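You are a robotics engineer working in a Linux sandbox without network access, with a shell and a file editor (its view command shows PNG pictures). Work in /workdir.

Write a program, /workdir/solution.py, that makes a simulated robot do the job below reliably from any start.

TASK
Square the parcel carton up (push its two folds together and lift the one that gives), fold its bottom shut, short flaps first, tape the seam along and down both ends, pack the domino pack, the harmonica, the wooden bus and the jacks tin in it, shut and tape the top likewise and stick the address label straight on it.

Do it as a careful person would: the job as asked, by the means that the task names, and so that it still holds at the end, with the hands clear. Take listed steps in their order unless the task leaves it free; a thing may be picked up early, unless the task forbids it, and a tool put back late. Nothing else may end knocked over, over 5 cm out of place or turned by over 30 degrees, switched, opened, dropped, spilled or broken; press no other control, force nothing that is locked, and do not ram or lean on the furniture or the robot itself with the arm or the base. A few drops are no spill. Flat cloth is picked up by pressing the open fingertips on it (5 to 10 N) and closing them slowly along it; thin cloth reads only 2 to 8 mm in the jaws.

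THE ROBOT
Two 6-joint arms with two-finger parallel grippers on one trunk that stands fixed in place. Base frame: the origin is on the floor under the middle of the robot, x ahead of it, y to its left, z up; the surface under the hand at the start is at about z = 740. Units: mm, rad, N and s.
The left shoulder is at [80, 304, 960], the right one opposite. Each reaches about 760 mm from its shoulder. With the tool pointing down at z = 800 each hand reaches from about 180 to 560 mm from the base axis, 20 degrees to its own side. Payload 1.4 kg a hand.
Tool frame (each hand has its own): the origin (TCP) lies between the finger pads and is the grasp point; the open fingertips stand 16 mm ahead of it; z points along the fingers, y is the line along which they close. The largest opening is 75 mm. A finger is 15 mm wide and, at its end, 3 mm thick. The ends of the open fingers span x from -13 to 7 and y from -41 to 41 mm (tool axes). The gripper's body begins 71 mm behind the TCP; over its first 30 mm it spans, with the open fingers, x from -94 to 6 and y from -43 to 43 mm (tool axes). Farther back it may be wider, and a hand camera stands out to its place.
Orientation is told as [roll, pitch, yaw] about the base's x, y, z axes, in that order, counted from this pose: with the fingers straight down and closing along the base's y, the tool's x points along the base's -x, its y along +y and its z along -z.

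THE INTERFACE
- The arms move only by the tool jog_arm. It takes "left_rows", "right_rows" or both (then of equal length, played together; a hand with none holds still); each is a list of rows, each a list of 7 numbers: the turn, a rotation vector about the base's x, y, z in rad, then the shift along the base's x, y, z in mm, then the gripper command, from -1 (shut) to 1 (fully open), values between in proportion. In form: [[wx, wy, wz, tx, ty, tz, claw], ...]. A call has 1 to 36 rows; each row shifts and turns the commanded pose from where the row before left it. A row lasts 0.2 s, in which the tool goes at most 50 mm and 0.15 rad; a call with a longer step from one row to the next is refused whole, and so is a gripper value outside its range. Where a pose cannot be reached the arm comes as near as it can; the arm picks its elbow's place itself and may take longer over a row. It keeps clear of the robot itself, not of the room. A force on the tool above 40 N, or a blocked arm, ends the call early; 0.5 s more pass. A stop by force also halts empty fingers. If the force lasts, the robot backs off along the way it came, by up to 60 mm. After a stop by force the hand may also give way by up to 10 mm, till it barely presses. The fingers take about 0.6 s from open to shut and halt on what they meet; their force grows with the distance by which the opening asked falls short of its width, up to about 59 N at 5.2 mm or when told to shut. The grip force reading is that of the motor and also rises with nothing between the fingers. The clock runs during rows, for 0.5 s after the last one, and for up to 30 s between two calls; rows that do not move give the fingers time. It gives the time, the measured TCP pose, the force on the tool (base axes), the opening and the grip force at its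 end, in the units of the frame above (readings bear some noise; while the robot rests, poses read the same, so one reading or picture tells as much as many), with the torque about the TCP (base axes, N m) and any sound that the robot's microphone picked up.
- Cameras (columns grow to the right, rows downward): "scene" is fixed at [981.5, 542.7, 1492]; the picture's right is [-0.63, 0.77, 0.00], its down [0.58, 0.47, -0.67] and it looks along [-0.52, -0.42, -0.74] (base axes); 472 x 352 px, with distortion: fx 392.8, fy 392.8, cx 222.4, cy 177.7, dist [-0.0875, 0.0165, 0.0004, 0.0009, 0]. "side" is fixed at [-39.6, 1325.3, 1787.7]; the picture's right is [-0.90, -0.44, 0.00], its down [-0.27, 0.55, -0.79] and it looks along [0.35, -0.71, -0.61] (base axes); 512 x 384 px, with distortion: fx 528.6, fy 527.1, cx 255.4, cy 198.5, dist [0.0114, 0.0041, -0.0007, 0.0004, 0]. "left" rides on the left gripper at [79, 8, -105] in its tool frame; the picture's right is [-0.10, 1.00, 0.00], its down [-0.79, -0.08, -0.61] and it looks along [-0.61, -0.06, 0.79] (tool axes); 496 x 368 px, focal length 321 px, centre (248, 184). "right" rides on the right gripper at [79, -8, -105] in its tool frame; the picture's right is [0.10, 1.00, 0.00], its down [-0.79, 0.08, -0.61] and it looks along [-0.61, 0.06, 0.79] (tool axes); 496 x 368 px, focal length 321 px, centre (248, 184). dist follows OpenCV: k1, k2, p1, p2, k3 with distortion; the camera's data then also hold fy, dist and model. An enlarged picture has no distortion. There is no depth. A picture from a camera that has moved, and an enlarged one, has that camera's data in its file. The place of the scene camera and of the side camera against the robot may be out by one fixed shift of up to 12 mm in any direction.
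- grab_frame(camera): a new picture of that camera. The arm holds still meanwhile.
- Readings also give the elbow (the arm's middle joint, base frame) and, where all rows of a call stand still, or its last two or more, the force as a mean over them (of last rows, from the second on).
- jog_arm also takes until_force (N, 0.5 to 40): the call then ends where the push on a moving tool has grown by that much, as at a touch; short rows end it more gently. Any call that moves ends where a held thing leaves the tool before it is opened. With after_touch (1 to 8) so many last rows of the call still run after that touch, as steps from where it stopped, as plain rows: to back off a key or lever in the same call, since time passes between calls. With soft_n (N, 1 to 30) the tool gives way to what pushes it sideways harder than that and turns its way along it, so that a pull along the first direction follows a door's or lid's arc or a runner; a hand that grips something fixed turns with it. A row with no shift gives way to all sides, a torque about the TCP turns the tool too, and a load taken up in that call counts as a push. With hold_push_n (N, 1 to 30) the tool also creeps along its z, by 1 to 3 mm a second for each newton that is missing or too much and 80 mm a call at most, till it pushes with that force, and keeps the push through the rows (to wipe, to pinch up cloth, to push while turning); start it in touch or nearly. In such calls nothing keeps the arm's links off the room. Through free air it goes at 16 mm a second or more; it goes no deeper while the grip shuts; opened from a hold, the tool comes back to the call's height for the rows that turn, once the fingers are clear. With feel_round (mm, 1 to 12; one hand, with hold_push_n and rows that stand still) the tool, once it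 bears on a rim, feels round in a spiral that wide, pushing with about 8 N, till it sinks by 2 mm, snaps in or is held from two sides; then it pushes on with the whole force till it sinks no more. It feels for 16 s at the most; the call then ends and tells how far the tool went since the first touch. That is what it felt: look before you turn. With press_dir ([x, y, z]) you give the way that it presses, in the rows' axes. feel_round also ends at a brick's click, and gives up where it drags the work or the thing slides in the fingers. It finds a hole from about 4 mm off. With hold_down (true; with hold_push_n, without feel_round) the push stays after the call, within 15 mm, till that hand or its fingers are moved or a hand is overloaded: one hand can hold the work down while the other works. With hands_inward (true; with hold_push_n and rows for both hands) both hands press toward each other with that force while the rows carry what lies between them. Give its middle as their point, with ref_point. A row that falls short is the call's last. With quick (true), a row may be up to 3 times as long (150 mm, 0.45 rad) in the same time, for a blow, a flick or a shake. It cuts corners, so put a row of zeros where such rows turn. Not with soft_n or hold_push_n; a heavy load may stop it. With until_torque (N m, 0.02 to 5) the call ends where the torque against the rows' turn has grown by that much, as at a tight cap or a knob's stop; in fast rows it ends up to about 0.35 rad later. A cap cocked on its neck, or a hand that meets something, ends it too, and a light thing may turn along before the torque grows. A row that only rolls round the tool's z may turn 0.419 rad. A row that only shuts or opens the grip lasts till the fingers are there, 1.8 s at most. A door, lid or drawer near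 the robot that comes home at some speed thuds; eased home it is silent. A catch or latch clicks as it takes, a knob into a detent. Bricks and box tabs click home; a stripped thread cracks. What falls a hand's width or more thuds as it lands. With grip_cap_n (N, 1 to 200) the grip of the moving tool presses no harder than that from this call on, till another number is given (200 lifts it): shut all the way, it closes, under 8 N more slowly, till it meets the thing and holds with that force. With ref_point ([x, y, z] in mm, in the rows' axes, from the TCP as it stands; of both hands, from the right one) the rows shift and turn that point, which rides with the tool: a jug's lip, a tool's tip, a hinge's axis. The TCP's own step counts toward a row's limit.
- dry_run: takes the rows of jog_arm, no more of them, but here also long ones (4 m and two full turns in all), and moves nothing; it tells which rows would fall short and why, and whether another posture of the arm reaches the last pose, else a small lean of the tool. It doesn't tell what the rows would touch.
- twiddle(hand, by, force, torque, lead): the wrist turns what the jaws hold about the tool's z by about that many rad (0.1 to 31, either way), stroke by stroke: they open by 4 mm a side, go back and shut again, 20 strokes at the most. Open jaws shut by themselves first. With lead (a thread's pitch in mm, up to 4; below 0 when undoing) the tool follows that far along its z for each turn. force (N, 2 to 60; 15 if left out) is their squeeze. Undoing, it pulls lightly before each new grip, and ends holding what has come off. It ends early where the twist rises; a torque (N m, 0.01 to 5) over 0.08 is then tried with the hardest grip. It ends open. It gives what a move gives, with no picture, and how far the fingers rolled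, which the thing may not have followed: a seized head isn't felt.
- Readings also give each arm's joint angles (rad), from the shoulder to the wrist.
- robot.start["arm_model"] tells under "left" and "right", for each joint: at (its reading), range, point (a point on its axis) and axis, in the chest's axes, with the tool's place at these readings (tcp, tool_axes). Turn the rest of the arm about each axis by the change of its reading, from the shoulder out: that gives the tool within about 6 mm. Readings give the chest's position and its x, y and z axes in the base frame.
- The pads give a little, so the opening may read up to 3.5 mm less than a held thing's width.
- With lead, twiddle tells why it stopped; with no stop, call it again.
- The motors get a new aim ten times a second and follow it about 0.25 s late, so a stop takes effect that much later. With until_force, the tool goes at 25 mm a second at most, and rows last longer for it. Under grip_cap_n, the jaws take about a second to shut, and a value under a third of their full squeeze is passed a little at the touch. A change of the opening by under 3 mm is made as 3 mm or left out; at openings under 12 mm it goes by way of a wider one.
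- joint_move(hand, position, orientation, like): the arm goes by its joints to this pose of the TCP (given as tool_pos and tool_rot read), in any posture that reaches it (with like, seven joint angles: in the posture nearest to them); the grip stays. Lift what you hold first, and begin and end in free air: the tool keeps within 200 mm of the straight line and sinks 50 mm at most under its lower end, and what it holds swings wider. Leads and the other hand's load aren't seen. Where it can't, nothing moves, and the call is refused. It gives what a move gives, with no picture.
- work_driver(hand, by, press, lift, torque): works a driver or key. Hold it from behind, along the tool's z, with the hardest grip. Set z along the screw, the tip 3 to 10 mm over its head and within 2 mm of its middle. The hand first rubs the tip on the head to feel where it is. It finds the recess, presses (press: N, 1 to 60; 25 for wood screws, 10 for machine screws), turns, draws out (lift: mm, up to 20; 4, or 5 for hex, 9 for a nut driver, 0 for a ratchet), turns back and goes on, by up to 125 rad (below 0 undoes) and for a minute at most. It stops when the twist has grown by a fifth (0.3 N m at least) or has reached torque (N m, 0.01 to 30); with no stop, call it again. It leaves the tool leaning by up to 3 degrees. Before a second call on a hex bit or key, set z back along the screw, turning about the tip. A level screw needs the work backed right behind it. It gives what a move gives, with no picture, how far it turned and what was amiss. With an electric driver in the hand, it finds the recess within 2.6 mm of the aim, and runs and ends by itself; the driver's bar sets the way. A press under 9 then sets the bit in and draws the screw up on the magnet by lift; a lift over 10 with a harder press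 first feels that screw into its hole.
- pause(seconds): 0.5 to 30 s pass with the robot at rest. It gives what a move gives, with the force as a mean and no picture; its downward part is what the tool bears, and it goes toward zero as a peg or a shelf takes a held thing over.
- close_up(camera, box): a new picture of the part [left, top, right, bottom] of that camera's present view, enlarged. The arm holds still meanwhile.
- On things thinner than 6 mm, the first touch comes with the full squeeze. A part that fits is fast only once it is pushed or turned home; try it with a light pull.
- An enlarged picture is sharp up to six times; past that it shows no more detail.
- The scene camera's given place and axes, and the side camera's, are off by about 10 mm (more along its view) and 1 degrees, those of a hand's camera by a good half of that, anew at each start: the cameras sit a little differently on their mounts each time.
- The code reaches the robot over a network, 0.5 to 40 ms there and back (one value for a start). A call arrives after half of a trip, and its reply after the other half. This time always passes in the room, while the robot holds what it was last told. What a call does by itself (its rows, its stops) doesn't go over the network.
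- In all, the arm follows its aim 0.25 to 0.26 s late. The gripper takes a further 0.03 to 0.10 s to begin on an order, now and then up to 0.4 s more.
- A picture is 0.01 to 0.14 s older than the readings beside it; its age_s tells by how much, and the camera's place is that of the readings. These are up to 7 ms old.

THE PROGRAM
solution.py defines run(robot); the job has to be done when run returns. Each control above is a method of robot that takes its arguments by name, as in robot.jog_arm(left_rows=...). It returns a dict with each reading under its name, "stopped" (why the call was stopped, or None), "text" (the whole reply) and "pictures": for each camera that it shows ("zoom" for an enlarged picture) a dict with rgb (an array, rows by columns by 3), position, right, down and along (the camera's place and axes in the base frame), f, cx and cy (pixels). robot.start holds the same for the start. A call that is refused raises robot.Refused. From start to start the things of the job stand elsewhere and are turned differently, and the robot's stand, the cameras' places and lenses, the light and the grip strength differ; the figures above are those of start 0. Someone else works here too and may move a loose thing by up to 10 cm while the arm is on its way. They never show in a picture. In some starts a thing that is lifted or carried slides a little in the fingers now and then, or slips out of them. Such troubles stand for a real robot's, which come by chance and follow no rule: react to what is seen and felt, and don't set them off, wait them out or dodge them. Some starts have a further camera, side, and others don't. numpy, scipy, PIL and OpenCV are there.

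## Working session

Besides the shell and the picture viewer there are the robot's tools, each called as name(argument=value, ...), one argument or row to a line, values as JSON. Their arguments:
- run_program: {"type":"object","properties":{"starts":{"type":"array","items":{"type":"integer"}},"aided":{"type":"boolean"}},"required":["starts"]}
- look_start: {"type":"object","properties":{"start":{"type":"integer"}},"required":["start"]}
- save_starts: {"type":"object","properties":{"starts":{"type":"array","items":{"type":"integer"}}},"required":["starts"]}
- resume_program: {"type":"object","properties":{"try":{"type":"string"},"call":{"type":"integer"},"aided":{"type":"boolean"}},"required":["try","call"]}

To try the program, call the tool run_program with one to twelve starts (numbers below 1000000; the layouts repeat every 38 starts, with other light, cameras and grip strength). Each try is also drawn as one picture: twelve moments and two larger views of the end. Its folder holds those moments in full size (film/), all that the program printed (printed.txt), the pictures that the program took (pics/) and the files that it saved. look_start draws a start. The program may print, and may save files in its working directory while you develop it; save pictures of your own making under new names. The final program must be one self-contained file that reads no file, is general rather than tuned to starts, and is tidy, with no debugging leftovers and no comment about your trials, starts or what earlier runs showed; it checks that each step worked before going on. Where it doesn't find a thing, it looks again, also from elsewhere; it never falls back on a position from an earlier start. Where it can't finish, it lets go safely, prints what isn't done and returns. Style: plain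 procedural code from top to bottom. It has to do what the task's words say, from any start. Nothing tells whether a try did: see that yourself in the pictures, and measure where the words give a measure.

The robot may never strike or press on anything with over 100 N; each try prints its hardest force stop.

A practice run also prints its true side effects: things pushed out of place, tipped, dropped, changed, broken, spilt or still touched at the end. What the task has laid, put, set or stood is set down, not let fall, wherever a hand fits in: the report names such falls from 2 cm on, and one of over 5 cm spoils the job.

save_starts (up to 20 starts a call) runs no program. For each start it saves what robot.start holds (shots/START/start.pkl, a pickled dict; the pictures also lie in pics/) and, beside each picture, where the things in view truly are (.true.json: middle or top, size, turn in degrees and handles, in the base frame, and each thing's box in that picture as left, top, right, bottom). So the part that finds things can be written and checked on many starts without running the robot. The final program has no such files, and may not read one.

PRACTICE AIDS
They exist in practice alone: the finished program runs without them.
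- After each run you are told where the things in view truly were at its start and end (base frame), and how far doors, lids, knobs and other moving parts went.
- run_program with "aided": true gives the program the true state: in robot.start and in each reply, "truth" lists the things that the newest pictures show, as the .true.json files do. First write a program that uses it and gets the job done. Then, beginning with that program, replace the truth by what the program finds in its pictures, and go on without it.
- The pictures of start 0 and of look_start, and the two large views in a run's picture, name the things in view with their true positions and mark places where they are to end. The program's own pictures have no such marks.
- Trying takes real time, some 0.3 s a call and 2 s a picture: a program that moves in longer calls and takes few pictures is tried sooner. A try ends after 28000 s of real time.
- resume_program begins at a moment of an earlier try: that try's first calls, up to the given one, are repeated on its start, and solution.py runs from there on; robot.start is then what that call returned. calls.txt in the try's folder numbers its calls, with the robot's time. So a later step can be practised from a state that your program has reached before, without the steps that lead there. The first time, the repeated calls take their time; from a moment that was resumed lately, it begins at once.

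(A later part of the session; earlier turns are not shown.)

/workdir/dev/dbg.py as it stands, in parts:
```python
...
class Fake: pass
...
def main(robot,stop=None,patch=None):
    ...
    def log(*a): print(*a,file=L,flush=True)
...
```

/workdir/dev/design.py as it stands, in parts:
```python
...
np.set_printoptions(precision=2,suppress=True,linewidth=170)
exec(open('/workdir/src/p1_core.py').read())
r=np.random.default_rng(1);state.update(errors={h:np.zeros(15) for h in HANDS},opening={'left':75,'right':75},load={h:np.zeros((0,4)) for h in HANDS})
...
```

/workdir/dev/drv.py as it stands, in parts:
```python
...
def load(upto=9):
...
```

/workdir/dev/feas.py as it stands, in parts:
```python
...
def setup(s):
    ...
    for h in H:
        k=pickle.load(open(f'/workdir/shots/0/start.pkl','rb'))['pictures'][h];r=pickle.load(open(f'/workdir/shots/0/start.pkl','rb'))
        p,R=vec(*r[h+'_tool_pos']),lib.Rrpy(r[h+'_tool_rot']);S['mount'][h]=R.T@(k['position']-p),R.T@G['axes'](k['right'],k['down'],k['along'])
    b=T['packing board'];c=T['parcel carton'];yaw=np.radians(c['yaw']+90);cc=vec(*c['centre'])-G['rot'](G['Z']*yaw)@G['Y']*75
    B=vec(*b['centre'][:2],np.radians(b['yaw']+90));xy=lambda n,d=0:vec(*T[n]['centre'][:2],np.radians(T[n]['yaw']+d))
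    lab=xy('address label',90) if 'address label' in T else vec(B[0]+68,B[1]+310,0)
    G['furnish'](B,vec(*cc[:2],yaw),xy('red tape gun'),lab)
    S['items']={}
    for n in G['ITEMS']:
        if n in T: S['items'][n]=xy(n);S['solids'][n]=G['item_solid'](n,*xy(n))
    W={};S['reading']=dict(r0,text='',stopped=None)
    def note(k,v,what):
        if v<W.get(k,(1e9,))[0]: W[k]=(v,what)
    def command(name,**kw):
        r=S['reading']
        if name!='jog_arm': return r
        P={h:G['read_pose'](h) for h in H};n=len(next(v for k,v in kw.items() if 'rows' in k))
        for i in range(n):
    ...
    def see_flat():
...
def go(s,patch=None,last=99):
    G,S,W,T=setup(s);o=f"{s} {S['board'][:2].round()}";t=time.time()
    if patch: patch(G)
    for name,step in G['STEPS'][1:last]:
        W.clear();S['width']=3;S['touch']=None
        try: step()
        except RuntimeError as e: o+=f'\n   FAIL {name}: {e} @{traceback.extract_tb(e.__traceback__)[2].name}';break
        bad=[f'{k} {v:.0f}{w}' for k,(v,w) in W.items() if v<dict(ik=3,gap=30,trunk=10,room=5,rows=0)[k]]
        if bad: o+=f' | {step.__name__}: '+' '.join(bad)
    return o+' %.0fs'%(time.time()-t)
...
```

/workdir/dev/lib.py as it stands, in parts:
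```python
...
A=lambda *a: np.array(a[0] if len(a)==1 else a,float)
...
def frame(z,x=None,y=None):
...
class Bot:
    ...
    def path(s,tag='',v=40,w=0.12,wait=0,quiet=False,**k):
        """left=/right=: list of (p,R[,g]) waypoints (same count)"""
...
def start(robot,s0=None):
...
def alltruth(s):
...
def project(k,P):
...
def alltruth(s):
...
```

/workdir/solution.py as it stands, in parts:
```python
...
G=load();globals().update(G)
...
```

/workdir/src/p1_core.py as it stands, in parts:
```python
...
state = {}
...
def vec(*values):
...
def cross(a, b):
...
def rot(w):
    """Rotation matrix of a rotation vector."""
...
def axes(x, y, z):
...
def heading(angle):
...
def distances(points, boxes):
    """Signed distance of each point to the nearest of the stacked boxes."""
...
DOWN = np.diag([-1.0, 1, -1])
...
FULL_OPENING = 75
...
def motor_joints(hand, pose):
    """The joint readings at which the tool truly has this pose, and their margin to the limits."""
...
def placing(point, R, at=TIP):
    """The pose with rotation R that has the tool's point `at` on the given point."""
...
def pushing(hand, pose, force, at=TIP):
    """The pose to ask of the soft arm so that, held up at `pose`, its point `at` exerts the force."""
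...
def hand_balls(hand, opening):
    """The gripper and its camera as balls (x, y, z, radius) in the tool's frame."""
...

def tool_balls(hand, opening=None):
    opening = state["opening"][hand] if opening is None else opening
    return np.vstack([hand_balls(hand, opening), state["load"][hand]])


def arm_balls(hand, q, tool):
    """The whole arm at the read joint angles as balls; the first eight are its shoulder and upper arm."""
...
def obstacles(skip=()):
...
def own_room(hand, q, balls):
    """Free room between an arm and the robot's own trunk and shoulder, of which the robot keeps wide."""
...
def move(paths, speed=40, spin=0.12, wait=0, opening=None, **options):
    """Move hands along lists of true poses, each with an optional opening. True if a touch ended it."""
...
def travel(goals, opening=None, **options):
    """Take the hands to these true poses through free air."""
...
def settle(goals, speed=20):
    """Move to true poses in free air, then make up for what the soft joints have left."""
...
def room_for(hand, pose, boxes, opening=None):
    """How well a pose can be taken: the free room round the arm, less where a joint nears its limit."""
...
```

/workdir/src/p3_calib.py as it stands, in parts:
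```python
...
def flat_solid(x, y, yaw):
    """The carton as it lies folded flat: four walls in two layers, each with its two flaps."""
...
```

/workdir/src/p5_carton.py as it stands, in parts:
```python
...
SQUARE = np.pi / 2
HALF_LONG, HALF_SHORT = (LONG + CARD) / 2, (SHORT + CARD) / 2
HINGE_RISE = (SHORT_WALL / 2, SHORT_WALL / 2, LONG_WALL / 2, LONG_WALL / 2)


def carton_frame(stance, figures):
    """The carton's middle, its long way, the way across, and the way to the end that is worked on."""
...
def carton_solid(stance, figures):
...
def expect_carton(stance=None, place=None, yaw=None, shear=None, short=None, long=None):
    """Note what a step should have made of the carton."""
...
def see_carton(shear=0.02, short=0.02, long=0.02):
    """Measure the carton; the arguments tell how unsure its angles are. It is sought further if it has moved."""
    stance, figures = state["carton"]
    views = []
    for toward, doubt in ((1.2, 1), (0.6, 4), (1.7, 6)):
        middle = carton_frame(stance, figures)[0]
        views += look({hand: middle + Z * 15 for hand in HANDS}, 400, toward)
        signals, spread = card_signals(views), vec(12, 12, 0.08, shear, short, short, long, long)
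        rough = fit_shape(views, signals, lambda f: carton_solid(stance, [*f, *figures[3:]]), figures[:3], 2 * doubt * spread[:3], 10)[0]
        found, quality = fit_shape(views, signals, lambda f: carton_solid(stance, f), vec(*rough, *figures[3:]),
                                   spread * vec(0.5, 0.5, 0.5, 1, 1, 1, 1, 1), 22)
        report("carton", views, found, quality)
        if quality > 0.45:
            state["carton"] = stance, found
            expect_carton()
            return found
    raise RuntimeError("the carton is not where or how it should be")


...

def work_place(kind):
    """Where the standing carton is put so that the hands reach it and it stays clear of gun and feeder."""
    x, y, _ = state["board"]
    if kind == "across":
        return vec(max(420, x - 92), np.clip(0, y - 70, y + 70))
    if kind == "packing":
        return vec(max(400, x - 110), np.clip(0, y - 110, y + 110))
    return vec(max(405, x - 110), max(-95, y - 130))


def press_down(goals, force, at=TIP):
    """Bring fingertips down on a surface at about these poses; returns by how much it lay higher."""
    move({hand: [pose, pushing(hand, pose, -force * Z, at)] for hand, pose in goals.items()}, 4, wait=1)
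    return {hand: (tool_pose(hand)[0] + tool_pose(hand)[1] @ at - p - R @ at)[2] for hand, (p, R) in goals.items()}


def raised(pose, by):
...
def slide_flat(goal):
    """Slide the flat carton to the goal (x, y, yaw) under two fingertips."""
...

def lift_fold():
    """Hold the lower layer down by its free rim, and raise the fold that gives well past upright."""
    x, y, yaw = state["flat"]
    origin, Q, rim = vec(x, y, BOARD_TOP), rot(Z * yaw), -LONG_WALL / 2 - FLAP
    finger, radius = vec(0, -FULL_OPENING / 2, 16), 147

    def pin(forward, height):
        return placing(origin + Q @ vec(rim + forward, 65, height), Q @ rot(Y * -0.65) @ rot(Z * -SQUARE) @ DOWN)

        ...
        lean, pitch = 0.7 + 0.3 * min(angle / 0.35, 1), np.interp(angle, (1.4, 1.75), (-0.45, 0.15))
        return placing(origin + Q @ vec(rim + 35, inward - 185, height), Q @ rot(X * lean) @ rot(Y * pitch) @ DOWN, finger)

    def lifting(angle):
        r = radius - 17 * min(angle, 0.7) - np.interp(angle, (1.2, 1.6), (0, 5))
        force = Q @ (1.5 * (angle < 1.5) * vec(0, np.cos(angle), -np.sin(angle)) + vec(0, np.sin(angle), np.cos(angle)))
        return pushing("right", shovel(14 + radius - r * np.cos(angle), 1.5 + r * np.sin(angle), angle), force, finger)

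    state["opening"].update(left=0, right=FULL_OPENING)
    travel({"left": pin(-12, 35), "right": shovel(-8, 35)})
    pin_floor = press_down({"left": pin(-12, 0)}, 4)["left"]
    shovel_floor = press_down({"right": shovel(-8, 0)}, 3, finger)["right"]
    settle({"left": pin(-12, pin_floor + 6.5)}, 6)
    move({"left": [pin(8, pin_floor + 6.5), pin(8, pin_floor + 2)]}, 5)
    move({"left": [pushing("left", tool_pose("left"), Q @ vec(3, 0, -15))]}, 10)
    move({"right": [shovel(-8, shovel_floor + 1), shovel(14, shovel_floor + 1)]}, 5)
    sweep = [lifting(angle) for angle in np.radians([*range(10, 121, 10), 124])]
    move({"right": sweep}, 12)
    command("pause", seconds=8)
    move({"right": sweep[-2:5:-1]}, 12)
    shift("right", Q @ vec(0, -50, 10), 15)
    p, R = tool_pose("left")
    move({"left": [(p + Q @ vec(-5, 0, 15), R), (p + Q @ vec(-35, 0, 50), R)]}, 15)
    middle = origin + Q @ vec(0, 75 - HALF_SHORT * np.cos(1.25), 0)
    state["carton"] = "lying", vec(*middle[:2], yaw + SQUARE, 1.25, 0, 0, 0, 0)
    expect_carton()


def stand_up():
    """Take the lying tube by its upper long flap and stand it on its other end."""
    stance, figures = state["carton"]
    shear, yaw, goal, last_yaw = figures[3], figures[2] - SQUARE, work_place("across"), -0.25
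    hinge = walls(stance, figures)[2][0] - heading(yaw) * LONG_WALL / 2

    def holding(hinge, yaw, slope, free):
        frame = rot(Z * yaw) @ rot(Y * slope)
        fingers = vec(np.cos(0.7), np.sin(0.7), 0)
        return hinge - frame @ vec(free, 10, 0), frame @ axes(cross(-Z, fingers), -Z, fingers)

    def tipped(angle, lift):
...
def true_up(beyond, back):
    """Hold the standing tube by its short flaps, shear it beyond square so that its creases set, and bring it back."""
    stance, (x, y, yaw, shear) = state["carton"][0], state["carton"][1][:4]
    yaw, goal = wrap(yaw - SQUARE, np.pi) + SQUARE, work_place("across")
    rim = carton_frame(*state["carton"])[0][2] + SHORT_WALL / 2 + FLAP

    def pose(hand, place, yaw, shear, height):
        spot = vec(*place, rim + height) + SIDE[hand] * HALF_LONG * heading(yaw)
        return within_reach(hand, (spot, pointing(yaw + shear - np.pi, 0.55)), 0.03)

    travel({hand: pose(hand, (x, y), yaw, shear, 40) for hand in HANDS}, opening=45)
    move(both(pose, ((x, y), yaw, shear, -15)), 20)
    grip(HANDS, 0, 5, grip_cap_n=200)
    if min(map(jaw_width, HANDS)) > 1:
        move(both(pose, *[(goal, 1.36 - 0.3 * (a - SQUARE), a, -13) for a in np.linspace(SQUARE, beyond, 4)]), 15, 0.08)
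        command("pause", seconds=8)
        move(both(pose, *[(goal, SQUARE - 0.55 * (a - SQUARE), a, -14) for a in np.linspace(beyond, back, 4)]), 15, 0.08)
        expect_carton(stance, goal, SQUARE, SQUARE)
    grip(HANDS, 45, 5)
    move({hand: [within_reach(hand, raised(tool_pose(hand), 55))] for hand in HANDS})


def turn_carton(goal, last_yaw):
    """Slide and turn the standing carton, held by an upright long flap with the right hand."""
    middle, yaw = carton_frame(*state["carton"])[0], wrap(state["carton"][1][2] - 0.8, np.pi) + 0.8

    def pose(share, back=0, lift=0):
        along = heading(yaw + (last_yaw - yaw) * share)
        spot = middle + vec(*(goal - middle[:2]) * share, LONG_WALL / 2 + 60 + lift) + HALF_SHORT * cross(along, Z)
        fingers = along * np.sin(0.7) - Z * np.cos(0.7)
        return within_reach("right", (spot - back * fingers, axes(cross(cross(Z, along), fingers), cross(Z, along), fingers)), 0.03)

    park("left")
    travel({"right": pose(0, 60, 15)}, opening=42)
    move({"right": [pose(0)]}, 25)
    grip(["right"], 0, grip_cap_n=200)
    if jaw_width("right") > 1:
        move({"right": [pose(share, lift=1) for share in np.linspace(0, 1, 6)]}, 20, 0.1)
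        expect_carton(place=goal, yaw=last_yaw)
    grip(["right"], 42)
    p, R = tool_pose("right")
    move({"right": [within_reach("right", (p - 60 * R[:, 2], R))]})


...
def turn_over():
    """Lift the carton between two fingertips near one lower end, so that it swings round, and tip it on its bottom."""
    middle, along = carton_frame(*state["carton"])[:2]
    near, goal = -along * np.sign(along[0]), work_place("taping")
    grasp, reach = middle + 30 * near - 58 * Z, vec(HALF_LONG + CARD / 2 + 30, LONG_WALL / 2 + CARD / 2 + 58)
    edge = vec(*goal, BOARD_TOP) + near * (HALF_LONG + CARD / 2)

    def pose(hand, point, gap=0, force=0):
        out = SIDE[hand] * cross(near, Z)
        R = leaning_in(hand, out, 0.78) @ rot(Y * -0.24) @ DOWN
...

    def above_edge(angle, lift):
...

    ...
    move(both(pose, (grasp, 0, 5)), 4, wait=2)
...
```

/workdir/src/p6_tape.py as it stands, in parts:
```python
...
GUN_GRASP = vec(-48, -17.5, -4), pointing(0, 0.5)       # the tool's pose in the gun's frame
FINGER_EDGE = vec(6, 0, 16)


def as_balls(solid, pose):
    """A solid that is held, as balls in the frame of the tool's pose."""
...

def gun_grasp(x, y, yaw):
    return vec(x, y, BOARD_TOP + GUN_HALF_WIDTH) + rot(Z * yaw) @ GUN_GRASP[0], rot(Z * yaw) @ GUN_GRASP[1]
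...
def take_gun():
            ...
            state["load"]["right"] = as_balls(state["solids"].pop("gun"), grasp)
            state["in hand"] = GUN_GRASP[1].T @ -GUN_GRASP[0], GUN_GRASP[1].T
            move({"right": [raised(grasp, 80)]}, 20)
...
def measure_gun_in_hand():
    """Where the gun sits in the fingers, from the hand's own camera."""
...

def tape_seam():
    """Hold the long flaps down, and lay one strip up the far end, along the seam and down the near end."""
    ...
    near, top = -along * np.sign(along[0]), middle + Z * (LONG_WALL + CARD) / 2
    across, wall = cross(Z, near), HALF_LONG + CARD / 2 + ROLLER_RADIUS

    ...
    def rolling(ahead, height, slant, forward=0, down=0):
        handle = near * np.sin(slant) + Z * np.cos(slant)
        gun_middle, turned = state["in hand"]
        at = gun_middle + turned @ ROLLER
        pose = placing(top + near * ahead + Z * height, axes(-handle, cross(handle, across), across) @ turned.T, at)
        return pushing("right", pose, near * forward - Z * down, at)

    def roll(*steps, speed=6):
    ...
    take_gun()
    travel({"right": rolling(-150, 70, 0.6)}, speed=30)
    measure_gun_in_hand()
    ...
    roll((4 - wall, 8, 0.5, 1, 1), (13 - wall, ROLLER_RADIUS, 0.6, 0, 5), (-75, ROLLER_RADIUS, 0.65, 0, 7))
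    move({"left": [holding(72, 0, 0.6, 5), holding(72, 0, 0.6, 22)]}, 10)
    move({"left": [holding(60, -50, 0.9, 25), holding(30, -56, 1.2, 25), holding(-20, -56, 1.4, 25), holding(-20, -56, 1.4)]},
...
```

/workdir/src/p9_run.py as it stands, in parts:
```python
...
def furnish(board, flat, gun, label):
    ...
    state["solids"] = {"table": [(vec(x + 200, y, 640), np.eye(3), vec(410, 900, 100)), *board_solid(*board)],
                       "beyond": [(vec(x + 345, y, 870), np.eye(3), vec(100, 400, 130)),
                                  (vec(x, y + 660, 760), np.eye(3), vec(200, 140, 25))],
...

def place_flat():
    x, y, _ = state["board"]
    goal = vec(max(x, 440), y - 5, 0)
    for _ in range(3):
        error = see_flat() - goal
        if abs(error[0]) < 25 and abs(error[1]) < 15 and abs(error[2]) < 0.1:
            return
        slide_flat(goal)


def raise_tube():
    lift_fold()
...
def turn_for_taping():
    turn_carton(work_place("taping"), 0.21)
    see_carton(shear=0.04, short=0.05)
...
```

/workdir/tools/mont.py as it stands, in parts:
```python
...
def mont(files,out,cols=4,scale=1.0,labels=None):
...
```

```bash
cd /workdir; export OMP_NUM_THREADS=1 OPENBLAS_NUM_THREADS=1; python - <<'E'
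s=open('src/p5_carton.py').read()
a=s.index('def work_place');b=s.index('def press_down')
s=s[:a]+'''def work_place(yaw):
    """Where (x, y, yaw) the carton is put so that the hands reach it and it stays clear of gun and feeder."""
    x, y, _ = state["board"]
    return vec(max(420, x - 92), np.clip(0, y - 70, y + 40), yaw)


'''+s[b:]
a=s.index('def lift_fold');b=s.index('    state["opening"].update(left=0')
s=s[:a]+'''def pin_pose(flat, forward, height):
    """The left fingertip at the free rim of the flat carton's lower layer."""
    Q = rot(Z * flat[2])
    return placing(vec(*flat[:2], BOARD_TOP) + Q @ vec(RIM + forward, 65, height), Q @ rot(Y * -0.65) @ rot(Z * -SQUARE) @ DOWN)


def shovel_pose(flat, inward, height, angle=0.0):
    """One open finger of the right hand at the fold that gives."""
    Q, lean, pitch = rot(Z * flat[2]), np.interp(angle, (0, 0.4), (0.58, 1)), np.interp(angle, (1.4, 1.75), (-0.45, 0.15))
    spot = vec(*flat[:2], BOARD_TOP) + Q @ vec(RIM + 30, inward - (LONG + SHORT) / 2, height)
    return placing(spot, Q @ rot(X * lean) @ rot(Y * pitch) @ DOWN, LOWER_FINGER)


def raised_tube(flat, shear):
    middle = flat[:2] + heading(flat[2] + SQUARE)[:2] * SHORT / 2 * (1 - np.cos(shear))
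    return vec(*middle, flat[2] + SQUARE, shear, 0, 0, 0, 0)


def room_to_raise(flat):
    """The free room round both hands and the carton while its fold is raised."""
    boxes = obstacles(("table", "carton"))
    tube = as_balls(flat_solid(*flat) + carton_solid("lying", raised_tube(flat, np.radians(124))), (np.zeros(3), np.eye(3)))
    return min(room_for("left", pin_pose(flat, -12, 0), boxes, 0), distances(tube[:, :3], boxes).min(),
               room_for("right", shovel_pose(flat, -8, 0), boxes, FULL_OPENING),
               room_for("right", shovel_pose(flat, 28, 55, 0.4), boxes, FULL_OPENING), 100 * (0.32 - abs(flat[2] + 0.08)))


def lift_fold():
    """Hold the lower layer down by its free rim, and raise the fold that gives well past upright."""
    flat, radius, finger = state["flat"], 147, LOWER_FINGER
    Q = rot(Z * flat[2])

    def pin(forward, height):
        return pin_pose(flat, forward, height)

    def shovel(inward, height):
        return shovel_pose(flat, inward, height)

    def lifting(angle):
        r = radius - 17 * min(angle, 0.7) - np.interp(angle, (1.2, 1.6), (0, 5))
        force = Q @ (1.5 * (angle < 1.5) * vec(0, np.cos(angle), -np.sin(angle)) + vec(0, np.sin(angle), np.cos(angle)))
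        return pushing("right", shovel_pose(flat, 14 + radius - r * np.cos(angle), 1.5 + r * np.sin(angle), angle), force, finger)

'''+s[b:]
a=s.index('    middle = origin + Q @ vec(0, 75');b=s.index('    expect_carton()\n\n\ndef stand_up')
s=s[:a]+'    state["carton"] = "lying", raised_tube(flat, 1.25)\n'+s[b:]
s=s.replace('''HINGE_RISE = (SHORT_WALL / 2, SHORT_WALL / 2, LONG_WALL / 2, LONG_WALL / 2)
''','''HINGE_RISE = (SHORT_WALL / 2, SHORT_WALL / 2, LONG_WALL / 2, LONG_WALL / 2)
RIM = -LONG_WALL / 2 - FLAP
LOWER_FINGER = vec(0, -FULL_OPENING / 2, 16)
''')
s=s.replace('figures[2] - SQUARE, work_place("across"), -0.25','figures[2] - SQUARE, work_place(SQUARE)[:2], -0.25')
s=s.replace('+ SQUARE, work_place("across")','+ SQUARE, work_place(SQUARE)[:2]')
s=s.replace('np.sign(along[0]), work_place("taping")','np.sign(along[0]), work_place(0)[:2]')
s=s.replace('''def turn_carton(goal, last_yaw):
    """Slide and turn the standing carton, held by an upright long flap with the right hand."""
''','''def turn_carton(place):
    """Slide and turn the standing carton, held by an upright long flap with the right hand."""
    goal, last_yaw = place[:2], place[2]
''')
open('src/p5_carton.py','w').write(s)

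s=open('src/p6_tape.py').read()
a=s.index('def as_balls');b=s.index('def gun_grasp');balls=s[a:b];s=s[:a]+s[b:]
s=s.replace('''FINGER_EDGE = vec(6, 0, 16)
''','''GUN_IN_HAND = GUN_GRASP[1].T @ -GUN_GRASP[0], GUN_GRASP[1].T
FINGER_EDGE = vec(6, 0, 16)
ROLLER_AT_WALL = HALF_LONG + CARD / 2 + ROLLER_RADIUS
FAR_SLANT, NEAR_SLANT, TAPE_END = 0.38, 0.9, -43
''').replace('''state["in hand"] = GUN_GRASP[1].T @ -GUN_GRASP[0], GUN_GRASP[1].T''','''state["in hand"] = GUN_IN_HAND''')
s=s.replace('''def tape_seam():''','''def roller_pose(top, near, in_hand, ahead, height, slant):
    """The pose that has the gun's roller so far toward the seam's near end, and the roller's place in the tool's frame."""
    handle, across, at = near * np.sin(slant) + Z * np.cos(slant), cross(Z, near), in_hand[0] + in_hand[1] @ ROLLER
    return placing(top + near * ahead + Z * height, axes(-handle, cross(handle, across), across) @ in_hand[1].T, at), at


def taping_place():
    """The place (x, y, yaw) at which the right arm has most room for both ends of the seam."""
    x, y, _ = state["board"]
    height, tool = carton_frame(*state["carton"])[0][2] + (LONG_WALL + CARD) / 2, hand_balls("right", 22)

    def room(place):
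        rooms = []
        for step in ((-ROLLER_AT_WALL - 15, TAPE_END, FAR_SLANT), (ROLLER_AT_WALL, 0, NEAR_SLANT), (ROLLER_AT_WALL, TAPE_END, NEAR_SLANT)):
            q, margin = motor_joints("right", roller_pose(vec(*place[:2], height), -heading(place[2]), GUN_IN_HAND, *step)[0])
            rooms += [100 * margin, own_room("right", q, arm_balls("right", q, tool)) + 10]
        return min(rooms) - 0.05 * place[0]

    return max((vec(max(410, x - 110) + ahead, max(-110, y - 130) + aside, yaw)
                for ahead in range(0, 61, 15) for aside in (0, 15, 30) for yaw in np.arange(0.05, 0.4, 0.03)), key=room)


def tape_seam():''')
a=s.index('        handle = near * np.sin(slant) + Z * np.cos(slant)\n        gun_middle');b=s.index('        return pushing("right", pose, near')
s=s[:a]+'        pose, at = roller_pose(top, near, state["in hand"], ahead, height, slant)\n'+s[b:]
s=s.replace('cross(Z, near), HALF_LONG + CARD / 2 + ROLLER_RADIUS','cross(Z, near), ROLLER_AT_WALL')
a=s.index('    travel({"right": rolling(-150');b=s.index('    move({"left": [holding(72, 0, 0.6, 5)')
s=s[:a]+'''    travel({"right": rolling(-wall - 12, 35, 0.6)}, speed=30)
    measure_gun_in_hand()
    move({"right": [rolling(-wall - 15, 0, 0.5)]}, 20)
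    settle({"right": rolling(-wall - 15, TAPE_END, FAR_SLANT)})
    measure_gun_in_hand()
    settle({"right": rolling(-wall - 10, TAPE_END, FAR_SLANT)})
    state["heard"] = ""
    roll((-wall, TAPE_END, FAR_SLANT, 6), speed=4)
    roll((-wall, -25, 0.4, 5), (-wall, -8, 0.42, 2), (-wall, 0, 0.45, 1.5))
    roll((4 - wall, 8, 0.52, 1, 1), (13 - wall, ROLLER_RADIUS, 0.6, 0, 5), (-75, ROLLER_RADIUS, 0.65, 0, 7))
'''+s[b:]
s=s.replace('0.92','NEAR_SLANT').replace('-44','TAPE_END')
open('src/p6_tape.py','w').write(s)
s=open('src/p1_core.py').read()
s=s.replace('def tool_balls',balls+'def tool_balls');open('src/p1_core.py','w').write(s)
s=open('src/p9_run.py').read()
a=s.index('def place_flat');b=s.index('def raise_tube')
s=s[:a]+'''def place_flat():
    x, y, _ = state["board"]
    for _ in range(3):
        flat = see_flat()
        if room_to_raise(flat) > 7:
            return
        slide_flat(max((vec(max(x, 440) + ahead, y + aside, yaw) for ahead in (0, 15) for aside in (-10, 0, 10, 20)
                        for yaw in (-0.2, -0.1, 0)), key=room_to_raise))


'''+s[b:]
s=s.replace('turn_carton(work_place("taping"), 0.21)','turn_carton(taping_place())')
open('src/p9_run.py','w').write(s)
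s=open('dev/feas.py').read()
s=s.replace("        if bad: o+=","        if step.__name__=='turn_for_taping': o+=str(S['carton'][1][:3]*[1,1,100])\n        if step.__name__=='place_flat' and W['rows'][0]>40: o+=' slid%s %.0f'%((S['flat']-S['board']*[1,1,0])*[1,1,100],G['room_to_raise'](S['flat']))\n        if bad: o+=")
s=s.replace("ik=3,gap=30,trunk=10,room=5","ik=3,gap=20,trunk=0,room=5").replace("    for n in G['ITEMS']:\n        if n in T:","    for n in G['ITEMS']:\n        if n in T and (n!='harmonica' or 'set_aside' in G):")
open('dev/feas.py','w').write(s)
E
timeout 560 python dev/feas.py 2>&1 | tail -70
```

```text
0 [518.  73.][410. -57.  29.] | turn_for_taping: ik 0r3 | tape: gap 8 9s
1 [412.  78.] slid[ 28. -10. -10.] 17 | raise_tube: trunk -8l[410. -52.  29.] | tape: gap 8 9s
2 [420. -70.] slid[ 20. -10. -10.] 17 | raise_tube: trunk -4l[ 425. -110.   14.] | tape: gap 9 9s
3 [506.  -6.][ 425. -110.   14.] | tape: gap 9 8s
4 [455.  30.][425. -85.  20.] | tape: gap 8 9s
5 [488.  37.][410. -78.  23.] | tape: gap 8 9s
6 [511.  28.][425. -87.  20.] | tape: gap 8 9s
7 [507.  94.][410. -36.  29.] | turn_for_taping: ik -0r3 | tape: gap 8 8s
8 [458. -68.][ 425. -110.   14.] | tape: gap 9 8s
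9 [499. -84.] slid[-0.3  0.  -1.7] 13[ 425. -110.   14.] | tape: gap 9 8s
10 [467.  84.][410. -46.  29.] | turn_for_taping: ik 2r3 | tape: gap 8 8s
11 [455. -81.][ 425. -110.   14.] | tape: gap 9 8s
12 [419.  79.] slid[ 21. -10. -10.] 17 | raise_tube: trunk -8l[410. -51.  29.] | tape: gap 8 9s
13 [505.  30.][425. -85.  20.] | tape: gap 8 8s
14 [351.  45.] slid[ 89.  10. -10.] 2 | raise_tube: trunk -7l room -2r:gun[425. -85.  20.] | tape: gap 8 trunk -18r room -34r:beyon 11s
15 [508.  79.] slid[  0. -10. -10.] 23[410. -51.  29.] | tape: gap 8 9s
16 [505. -70.][ 425. -110.   14.] | tape: gap 9 8s
17 [509. -33.][ 425. -110.   14.] | tape: gap 9 8s
18 [405. -70.] slid[ 35. -10. -10.] 17 | raise_tube: trunk -4l[ 425. -110.   14.] | tape: gap 9 10s
19 [ 456. -111.][ 425. -110.   14.] | tape: gap 9 8s
20 [410.  39.] slid[ 30. -10. -10.] 17 | raise_tube: trunk -7l[410. -76.  23.] | tape: gap 8 11s
21 [410.  84.] slid[ 30. -10. -10.] 17 | raise_tube: trunk -8l[410. -46.  29.] | turn_for_taping: ik 2r3 | tape: gap 8 10s
22 [460. -10.][ 425. -110.   14.] | tape: gap 9 9s
23 [ 455. -120.][ 425. -110.   14.] | tape: gap 9 7s
24 [455. -70.] slid[  0. -10. -10.] 23[ 425. -110.   14.] | tape: gap 9 10s
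25 [452. -13.][ 425. -110.   14.] | tape: gap 9 9s
26 [456. -20.][ 425. -110.   14.] | tape: gap 9 8s
27 [ 496. -107.] slid[0. 0. 0.] 12[ 425. -110.   14.] | tape: gap 9 8s
28 [505. -20.][ 425. -110.   14.] | tape: gap 9 8s
29 [401. -73.] slid[ 39. -10. -10.] 15 | raise_tube: trunk -4l[ 425. -110.   14.] | tape: gap 9 10s
30 [455.  30.][425. -85.  20.] | tape: gap 8 9s
31 [405.  80.] | raise_tube: trunk -21l[410. -50.  29.] | tape: gap 8 8s
32 [463.  96.][410. -34.  29.] | tape: gap 8 10s
33 [541.  23.] slid[-31.6 -13.   -3.5] 25[ 431. -107.   14.] | tape: gap 9 9s
34 [516. -71.][ 425. -110.   14.] | tape: gap 9 7s
35 [403. -80.] slid[ 37. -10. -10.] 16 | raise_tube: trunk -4l[ 425. -110.   14.] | tape: gap 9 10s
36 [418. -73.] slid[ 22. -10. -10.] 17 | raise_tube: trunk -4l[ 425. -110.   14.] | tape: gap 9 10s
37 [406.  -9.] slid[ 49. -10. -20.] 14[ 425. -110.   14.] | tape: gap 9 10s
```

```bash
cd /workdir; export OMP_NUM_THREADS=1; cat > /tmp/a.py <<'E'
import sys;sys.path.insert(0,'/workdir/dev');sys.path.insert(0,'/workdir/tools')
from lib import *;from mont import mont
import cv2,pickle
ims=[];lab=[]
for s in(14,3,24,36,29,0):
    r=pickle.load(open(f'shots/{s}/start.pkl','rb'));b=A(alltruth(s)['packing board']['centre'],float)
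    for cam in('scene','side'):
        if cam not in r['pictures'] or (cam=='side' and s!=14): continue
        k=r['pictures'][cam];im=cv2.resize(k['rgb'][...,::-1],None,fx=1.5,fy=1.5)
        def L(a,c,col):
            P=project(k,A([b+a,b+c])-[0,0,4]);P=A(P[0] if isinstance(P,tuple) else P)*1.5;cv2.line(im,tuple(P[0].astype(int)),tuple(P[1].astype(int)),col,1,cv2.LINE_AA)
        for x,z,col in((250,0,(0,0,255)),(300,0,(0,255,255)),(350,0,(0,255,0)),(300,130,(255,0,255)),(380,260,(255,128,0))): L(A(x,-250,z),A(x,250,z),col)
        ims.append(im);lab.append(f'{s} {cam} {b[:2]}')
mont(ims[:6],'v/a.png',3,.47,lab)
E
python /tmp/a.py
```

```text
Traceback (most recent call last):
  File "/tmp/a.py", line 6, in <module>
    r=pickle.load(open(f'shots/{s}/start.pkl','rb'));b=A(alltruth(s)['packing board']['centre'],float)
                                                       ~^^^^^^^^^^^^^^^^^^^^^^^^^^^^^^^^^^^^^^^^^^^^^^
  File "/workdir/dev/lib.py", line 4, in <lambda>
    A=lambda *a: np.array(a[0] if len(a)==1 else a,float)
                 ~~~~~~~~^^^^^^^^^^^^^^^^^^^^^^^^^^^^^^^^
ValueError: setting an array element with a sequence. The requested array has an inhomogeneous shape after 1 dimensions. The detected shape was (2,) + inhomogeneous part.
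```

View /workdir/v/a.png

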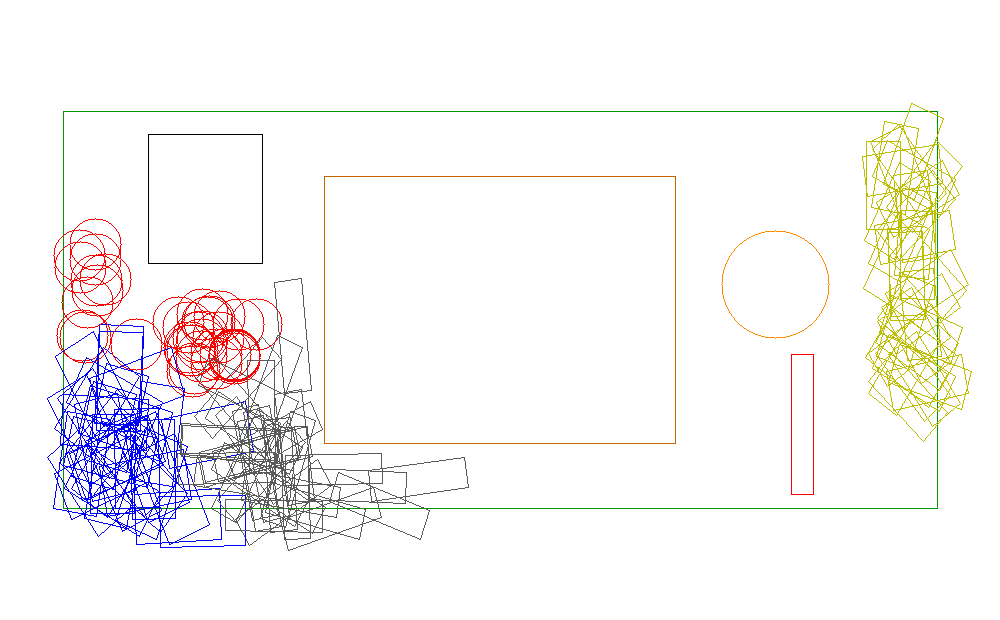

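```bash
cd /workdir; sed -i "s/\['centre'\],float)/['centre'])/" /tmp/a.py; python /tmp/a.py
```

```text
(no output)
```

View /workdir/v/a.png

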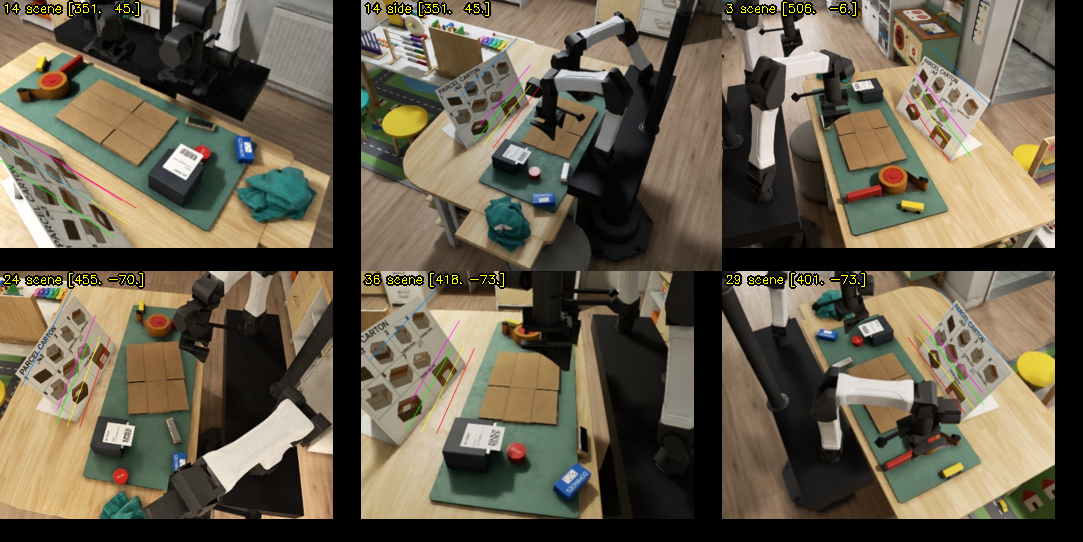

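```bash
cd /workdir; export OMP_NUM_THREADS=1 OPENBLAS_NUM_THREADS=1; python - <<'E'
s=open('src/p9_run.py').read()
s=s.replace('''(vec(x + 345, y, 870), np.eye(3), vec(100, 400, 130))''','''(vec(x + 356, y, 857), rot(Y * 0.38), vec(60, 300, 190))''')
open('src/p9_run.py','w').write(s)
s=open('src/p5_carton.py').read()
s=s.replace('''(p + Q @ vec(-5, 0, 15), R), (p + Q @ vec(-35, 0, 50), R)''','''(p + Q @ vec(-4, 0, 15), R), (p + Q @ vec(-20, 0, 60), R)''')
open('src/p5_carton.py','w').write(s)
s=open('src/p6_tape.py').read()
s=s.replace('(-75, ROLLER_RADIUS','(-80, ROLLER_RADIUS')
open('src/p6_tape.py','w').write(s)
E
cat > solution.py <<'E'
import sys;sys.path.insert(0,'/workdir/dev')
import dbg
def run(robot): dbg.main(robot)
E
timeout 100 python dev/feas.py 14 31
```

```text
14 [351.  45.] slid[ 89.  10. -10.] 2 | raise_tube: room -2r:gun[425. -85.  20.] | tape: gap 10 trunk -18r 12s
31 [405.  80.] | raise_tube: trunk -5l[410. -50.  29.] | tape: gap 10 9s
```

run_program(
  starts=[30,21],
  aided=true,
)

```text
start 30: the program ran to its end; ended at 193 s after 71 calls; force stops 0; side effects: none; picture: runs/087_start30/film.png
truly, at the start (base frame, mm): parcel carton middle [455.0, 105.0, 751.0], turned -90.0 degrees; domino pack middle [321.0, 433.0, 763.0], turned -67.0 degrees; parcel carton inside top [415.0, 105.0, 827.0], turned -90.0 degrees; harmonica middle [335.0, 315.0, 759.0], turned -93.0 degrees; wooden bus middle [419.0, -409.0, 764.0], turned 57.0 degrees; jacks tin middle [406.0, 328.0, 763.0], turned -79.0 degrees; address label middle [523.0, 340.0, 824.0], turned -90.0 degrees; parcel carton back bottom flap middle [371.0, -45.0, 760.0], turned to 0.0 degrees (shut 90.0, open 0.0); parcel carton right bottom flap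 middle [375.0, -80.0, 753.0], turned to -0.0 degrees (shut 90.0, open 0.0); parcel carton front bottom flap middle [371.0, 105.0, 751.0], turned to 0.0 degrees (shut 90.0, open 0.0); parcel carton back wall middle [455.0, -45.0, 760.0], turned to 178.0 degrees (shut 90.0, open 0.0); parcel carton left bottom flap middle [375.0, 140.0, 757.0], turned to 0.0 degrees (shut 90.0, open 0.0); parcel carton right wall middle [455.0, -80.0, 753.0], turned to 2.0 degrees (shut 90.0, open 0.0); packing board middle [455.0, 30.0, 744.0], turned -90.0 degrees; parcel carton left wall middle [455.0, 140.0, 757.0], turned to 2.0 degrees (shut 90.0, open 0.0); parcel carton back top flap middle [539.0, -45.0, 760.0], turned to 0.0 degrees (shut 90.0, open 0.0)
truly, at the end (base frame, mm): parcel carton middle [348.0, 29.0, 870.0], turned -105.0 degrees; domino pack middle [321.0, 433.0, 763.0], turned -68.0 degrees; parcel carton inside top [422.0, 10.0, 910.0], turned -105.0 degrees; harmonica middle [335.0, 315.0, 759.0], turned -93.0 degrees; wooden bus middle [419.0, -409.0, 764.0], turned 57.0 degrees; jacks tin middle [406.0, 328.0, 763.0], turned -79.0 degrees; address label middle [523.0, 340.0, 824.0], turned -90.0 degrees; parcel carton right bottom flap middle [388.0, -111.0, 950.0], turned to 1.3 degrees (shut 90.0, open 0.0); parcel carton front bottom flap middle [348.0, 29.0, 954.0], turned to -0.0 degrees (shut 90.0, open 0.0); parcel carton left bottom flap middle [446.0, 104.0, 950.0], turned to 0.0 degrees (shut 90.0, open 0.0); parcel carton back bottom flap middle [488.0, -38.0, 954.0], turned to -3.6 degrees (shut 90.0, open 0.0); parcel carton right wall middle [388.0, -112.0, 870.0], turned to 78.6 degrees (shut 90.0, open 0.0); parcel carton left wall middle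 [446.0, 104.0, 870.0], turned to 78.6 degrees (shut 90.0, open 0.0); parcel carton back wall middle [486.0, -37.0, 870.0], turned to 101.4 degrees (shut 90.0, open 0.0); parcel carton right top flap middle [388.0, -112.0, 791.0], turned to 0.0 degrees (shut 90.0, open 0.0); parcel carton front top flap middle [348.0, 29.0, 787.0], turned to 1.4 degrees (shut 90.0, open 0.0)
truly, parts that move: parcel carton back bottom flap turns from 90 (shut) to 0 (open) degrees: 0 at the start, -5.4 to 0.6 on the way, -3.6 at the end; parcel carton right bottom flap turns from 90 (shut) to 0 (open) degrees: -0 at the start, -0 to 3.9 on the way, 1.3 at the end; parcel carton front bottom flap turns from 90 (shut) to 0 (open) degrees: 0 at the start, -0.7 to 0 on the way, -0 at the end; parcel carton back wall turns from 90 (shut) to 0 (open) degrees: 178 at the start, 50.8 to 178 on the way, 101.4 at the end; parcel carton left bottom flap turns from 90 (shut) to 0 (open) degrees: 0 at the start, 0 to 0 on the way, 0 at the end; parcel carton right wall turns from 90 (shut) to 0 (open) degrees: 2 at the start, 2 to 129.2 on the way, 78.6 at the end; parcel carton left wall turns from 90 (shut) to 0 (open) degrees: 2 at the start, 2 to 129.2 on the way, 78.6 at the end; parcel carton back top flap turns from 90 (shut) to 0 (open) degrees: 0 at the start, 0 to 0 on the way, 0 at the end
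FAILED stand the carton up RuntimeError('the carton is not where or how it should be')

start 21: the program ran to its end; ended at 139 s after 57 calls; force stops 0; side effects: none; picture: runs/087_start21/film.png
truly, at the start (base frame, mm): parcel carton middle [410.0, 159.0, 751.0], turned -90.0 degrees; domino pack middle [281.0, 494.0, 763.0], turned -103.0 degrees; parcel carton inside top [370.0, 158.0, 827.0], turned -90.0 degrees; harmonica middle [288.0, 368.0, 759.0], turned -93.0 degrees; wooden bus middle [400.0, -342.0, 764.0], turned -19.0 degrees; jacks tin middle [385.0, 380.0, 763.0], turned 155.0 degrees; address label middle [476.0, 394.0, 824.0], turned -90.0 degrees; parcel carton back bottom flap middle [327.0, 8.0, 760.0], turned to 0.0 degrees (shut 90.0, open 0.0); parcel carton back wall middle [411.0, 9.0, 760.0], turned to 178.0 degrees (shut 90.0, open 0.0); parcel carton front bottom flap middle [326.0, 158.0, 751.0], turned to 0.0 degrees (shut 90.0, open 0.0); packing board middle [410.0, 84.0, 744.0], turned -90.0 degrees; parcel carton left bottom flap middle [330.0, 193.0, 757.0], turned to 0.0 degrees (shut 90.0, open 0.0); label feeder middle [509.0, 394.0, 786.0], turned -90.0 degrees; parcel carton back top flap middle [495.0, 9.0, 760.0], turned to 0.0 degrees (shut 90.0, open 0.0); parcel carton left wall middle [410.0, 194.0, 757.0], turned to 2.0 degrees (shut 90.0, open 0.0); red tape gun middle [396.0, -217.0, 778.0], turned 2.0 degrees
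truly, at the end (base frame, mm): parcel carton middle [442.0, 146.0, 751.0], turned -97.0 degrees; domino pack middle [281.0, 494.0, 763.0], turned -103.0 degrees; parcel carton inside top [402.0, 151.0, 828.0], turned -97.0 degrees; harmonica middle [289.0, 368.0, 759.0], turned -93.0 degrees; wooden bus middle [401.0, -341.0, 764.0], turned -19.0 degrees; jacks tin middle [385.0, 380.0, 763.0], turned 155.0 degrees; address label middle [476.0, 394.0, 824.0], turned -90.0 degrees; parcel carton front bottom flap middle [358.0, 156.0, 751.0], turned to -0.0 degrees (shut 90.0, open 0.0); parcel carton back bottom flap middle [356.0, 137.0, 903.0], turned to -0.2 degrees (shut 90.0, open 0.0); parcel carton right bottom flap middle [348.0, 36.0, 827.0], turned to 1.5 degrees (shut 90.0, open 0.0); parcel carton left bottom flap middle [374.0, 257.0, 827.0], turned to 0.1 degrees (shut 90.0, open 0.0); parcel carton right wall middle [427.0, 26.0, 827.0], turned to 82.7 degrees (shut 90.0, open 0.0); packing board middle [411.0, 84.0, 744.0], turned -90.0 degrees; parcel carton back wall middle [439.0, 127.0, 903.0], turned to 97.3 degrees (shut 90.0, open 0.0); parcel carton left wall middle [454.0, 248.0, 827.0], turned to 82.7 degrees (shut 90.0, open 0.0); parcel carton right top flap middle [507.0, 16.0, 827.0], turned to -0.0 degrees (shut 90.0, open 0.0)
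truly, parts that move: parcel carton back bottom flap turns from 90 (shut) to 0 (open) degrees: 0 at the start, -0.2 to 0 on the way, -0.2 at the end; parcel carton back wall turns from 90 (shut) to 0 (open) degrees: 178 at the start, 50.3 to 178 on the way, 97.3 at the end; parcel carton front bottom flap turns from 90 (shut) to 0 (open) degrees: 0 at the start, -0.4 to 0 on the way, -0 at the end; parcel carton left bottom flap turns from 90 (shut) to 0 (open) degrees: 0 at the start, 0 to 0.1 on the way, 0.1 at the end; parcel carton back top flap turns from 90 (shut) to 0 (open) degrees: 0 at the start, 0 to 0 on the way, 0 at the end; parcel carton left wall turns from 90 (shut) to 0 (open) degrees: 2 at the start, 2 to 129.7 on the way, 82.7 at the end; parcel carton left top flap turns from 90 (shut) to 0 (open) degrees: 0 at the start, 0 to 0 on the way, 0 at the end; parcel carton front top flap turns from 90 (shut) to 0 (open) degrees: 0 at the start, 0 to 0.2 on the way, 0.2 at the end
FAILED raise the fold RuntimeError('there is no free way for the left and the right hand')
```

```bash
cd /workdir; python tools/lg.py 087
```

```text
##### 21
=== [0] look the table over  t=0 real=0 cpu=0
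[31] survey q0.45 board [416.   82.5   0. ] flat [416.4  83.5   0. ]
=== [31] lay the flat carton ready  t=63 real=62 cpu=7
[34] flat q0.93 at [414.5  85.6] -0.3 err [-1.4  3.1] -0.5
[43] flat q0.93 at [436.4  72.9] -6.2 err [0.2 2.9] -0.5
=== [43] raise the fold  t=95 real=97 cpu=9
Traceback (most recent call last):
  File "/workdir/dev/dbg.py", line 54, in main
    try: step()
         ~~~~^^
  File "/workdir/src/p9_run.py", line 52, in raise_tube
    see_carton(shear=0.15)
    ~~~~~~~~~~^^^^^^^^^^^^
  File "/workdir/src/p5_carton.py", line 64, in see_carton
    views += look({hand: middle + Z * 15 for hand in HANDS}, 400, toward)
             ~~~~^^^^^^^^^^^^^^^^^^^^^^^^^^^^^^^^^^^^^^^^^^^^^^^^^^^^^^^^
  File "/workdir/src/p2_camera.py", line 89, in look
    travel_joints(goals)
    ~~~~~~~~~~~~~^^^^^^^
  File "/workdir/src/p1_core.py", line 414, in travel_joints
    raise RuntimeError("there is no free way for the " + " and the ".join(goals) + " hand")
RuntimeError: there is no free way for the left and the right hand

##### 30
=== [0] look the table over  t=0 real=0 cpu=0
[30] survey q0.49 board [456.3  32.7   0. ] flat [457.1  33.1   0. ]
=== [30] lay the flat carton ready  t=61 real=61 cpu=7
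[33] flat q0.92 at [454.7  36. ] 0.1 err [-1.6  3.3] -0.1
=== [33] raise the fold  t=72 real=70 cpu=8
[53] carton q0.91 lying [457.5 101.6] 91.0 sh 81.5 fl [ 1.  1.  0. -1.] | err [ 1.8  2.9 -0.1] 0.8 wz 0.00 TRUE sh 81.8 fl [0, 2, 0, -99]
=== [53] stand the carton up  t=143 real=162 cpu=12
[65] carton q0.34 on flaps [422.9   0.1] 75.8 sh 78.4 fl [ 2.  2. -3. -0.] | err [4.6 1.7 0.2] 0.3 wz -1.00 TRUE sh 78.6 fl [0, 1, -4, 0]
[68] carton q0.29 on flaps [422.9  -1. ] 75.7 sh 79.3 fl [ 1.  1. -3.  0.] | err [4.5 0.6 0.1] 0.3 wz -1.00 TRUE sh 78.6 fl [0, 1, -4, 0]
[71] carton q0.30 on flaps [423.3  -1.1] 75.4 sh 79.5 fl [ 1.  0. -3.  1.] | err [4.9 0.5 0.2] -0.0 wz -1.00 TRUE sh 78.6 fl [0, 1, -4, 0]
Traceback (most recent call last):
  File "/workdir/dev/dbg.py", line 54, in main
    try: step()
         ~~~~^^
  File "/workdir/src/p9_run.py", line 57, in stand_tube
    see_carton(shear=0.1)
    ~~~~~~~~~~^^^^^^^^^^^
  File "/workdir/src/p5_carton.py", line 74, in see_carton
    raise RuntimeError("the carton is not where or how it should be")
RuntimeError: the carton is not where or how it should be
```

```bash
cd /workdir; python tools/ov.py 2 1 087_30:53 087_30:65; python tools/lg.py 087 21 43-60 | head -20
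```

```text
##### 21
[43] flat q0.93 at [436.4  72.9] -6.2 err [0.2 2.9] -0.5
=== [43] raise the fold  t=95 real=97 cpu=9
  [44] lr l [318. 148. 788.] F[ 1. -0. -1.] w0.0 r [334. -76. 809.] F[ 1. -0. -1.] w75.0
  [45] lr l [309. 153. 784.] F[ 1. -1. -1.] w0.0 r [327. -78. 805.] F[ 1.  0. -1.] w75.0
  [46] l l [312. 153. 751.] F[-3.  1. 10.] w0.0
  [47] r r [332. -75. 776.] F[-4. -4. 13.] w74.7  right hand out of reach, approached as far as the arm can: row 13 (row 13: the arm would meet the robot's body; short by 4.0 mm and 0.017 rad)
  [48] l l [312. 150. 759.] F[-0.  0.  1.] w0.0
  [49] l l [312. 153. 757.] F[-1. -1. -1.] w0.0
  [50] l l [331. 152. 754.] F[-2.  1.  5.] w0.0
  [51] l l [329. 153. 752.] F[-2. -1. 14.] w0.0
  [52] r r [333. -65. 775.] F[-2. -6.  4.] w75.0
  [53] r r [355. 153. 895.] F[-1. -2.  1.] w75.0
  [55] r r [341.  37. 913.] F[ 1.  2. -1.] w75.0
  [56] r r [339. -10. 925.] F[ 2.  1. -0.] w75.0
  [57] l l [308. 156. 811.] F[ 1.  0. -2.] w0.0
Traceback (most recent call last):
  File "/workdir/dev/dbg.py", line 54, in main
    try: step()
         ~~~~^^
```

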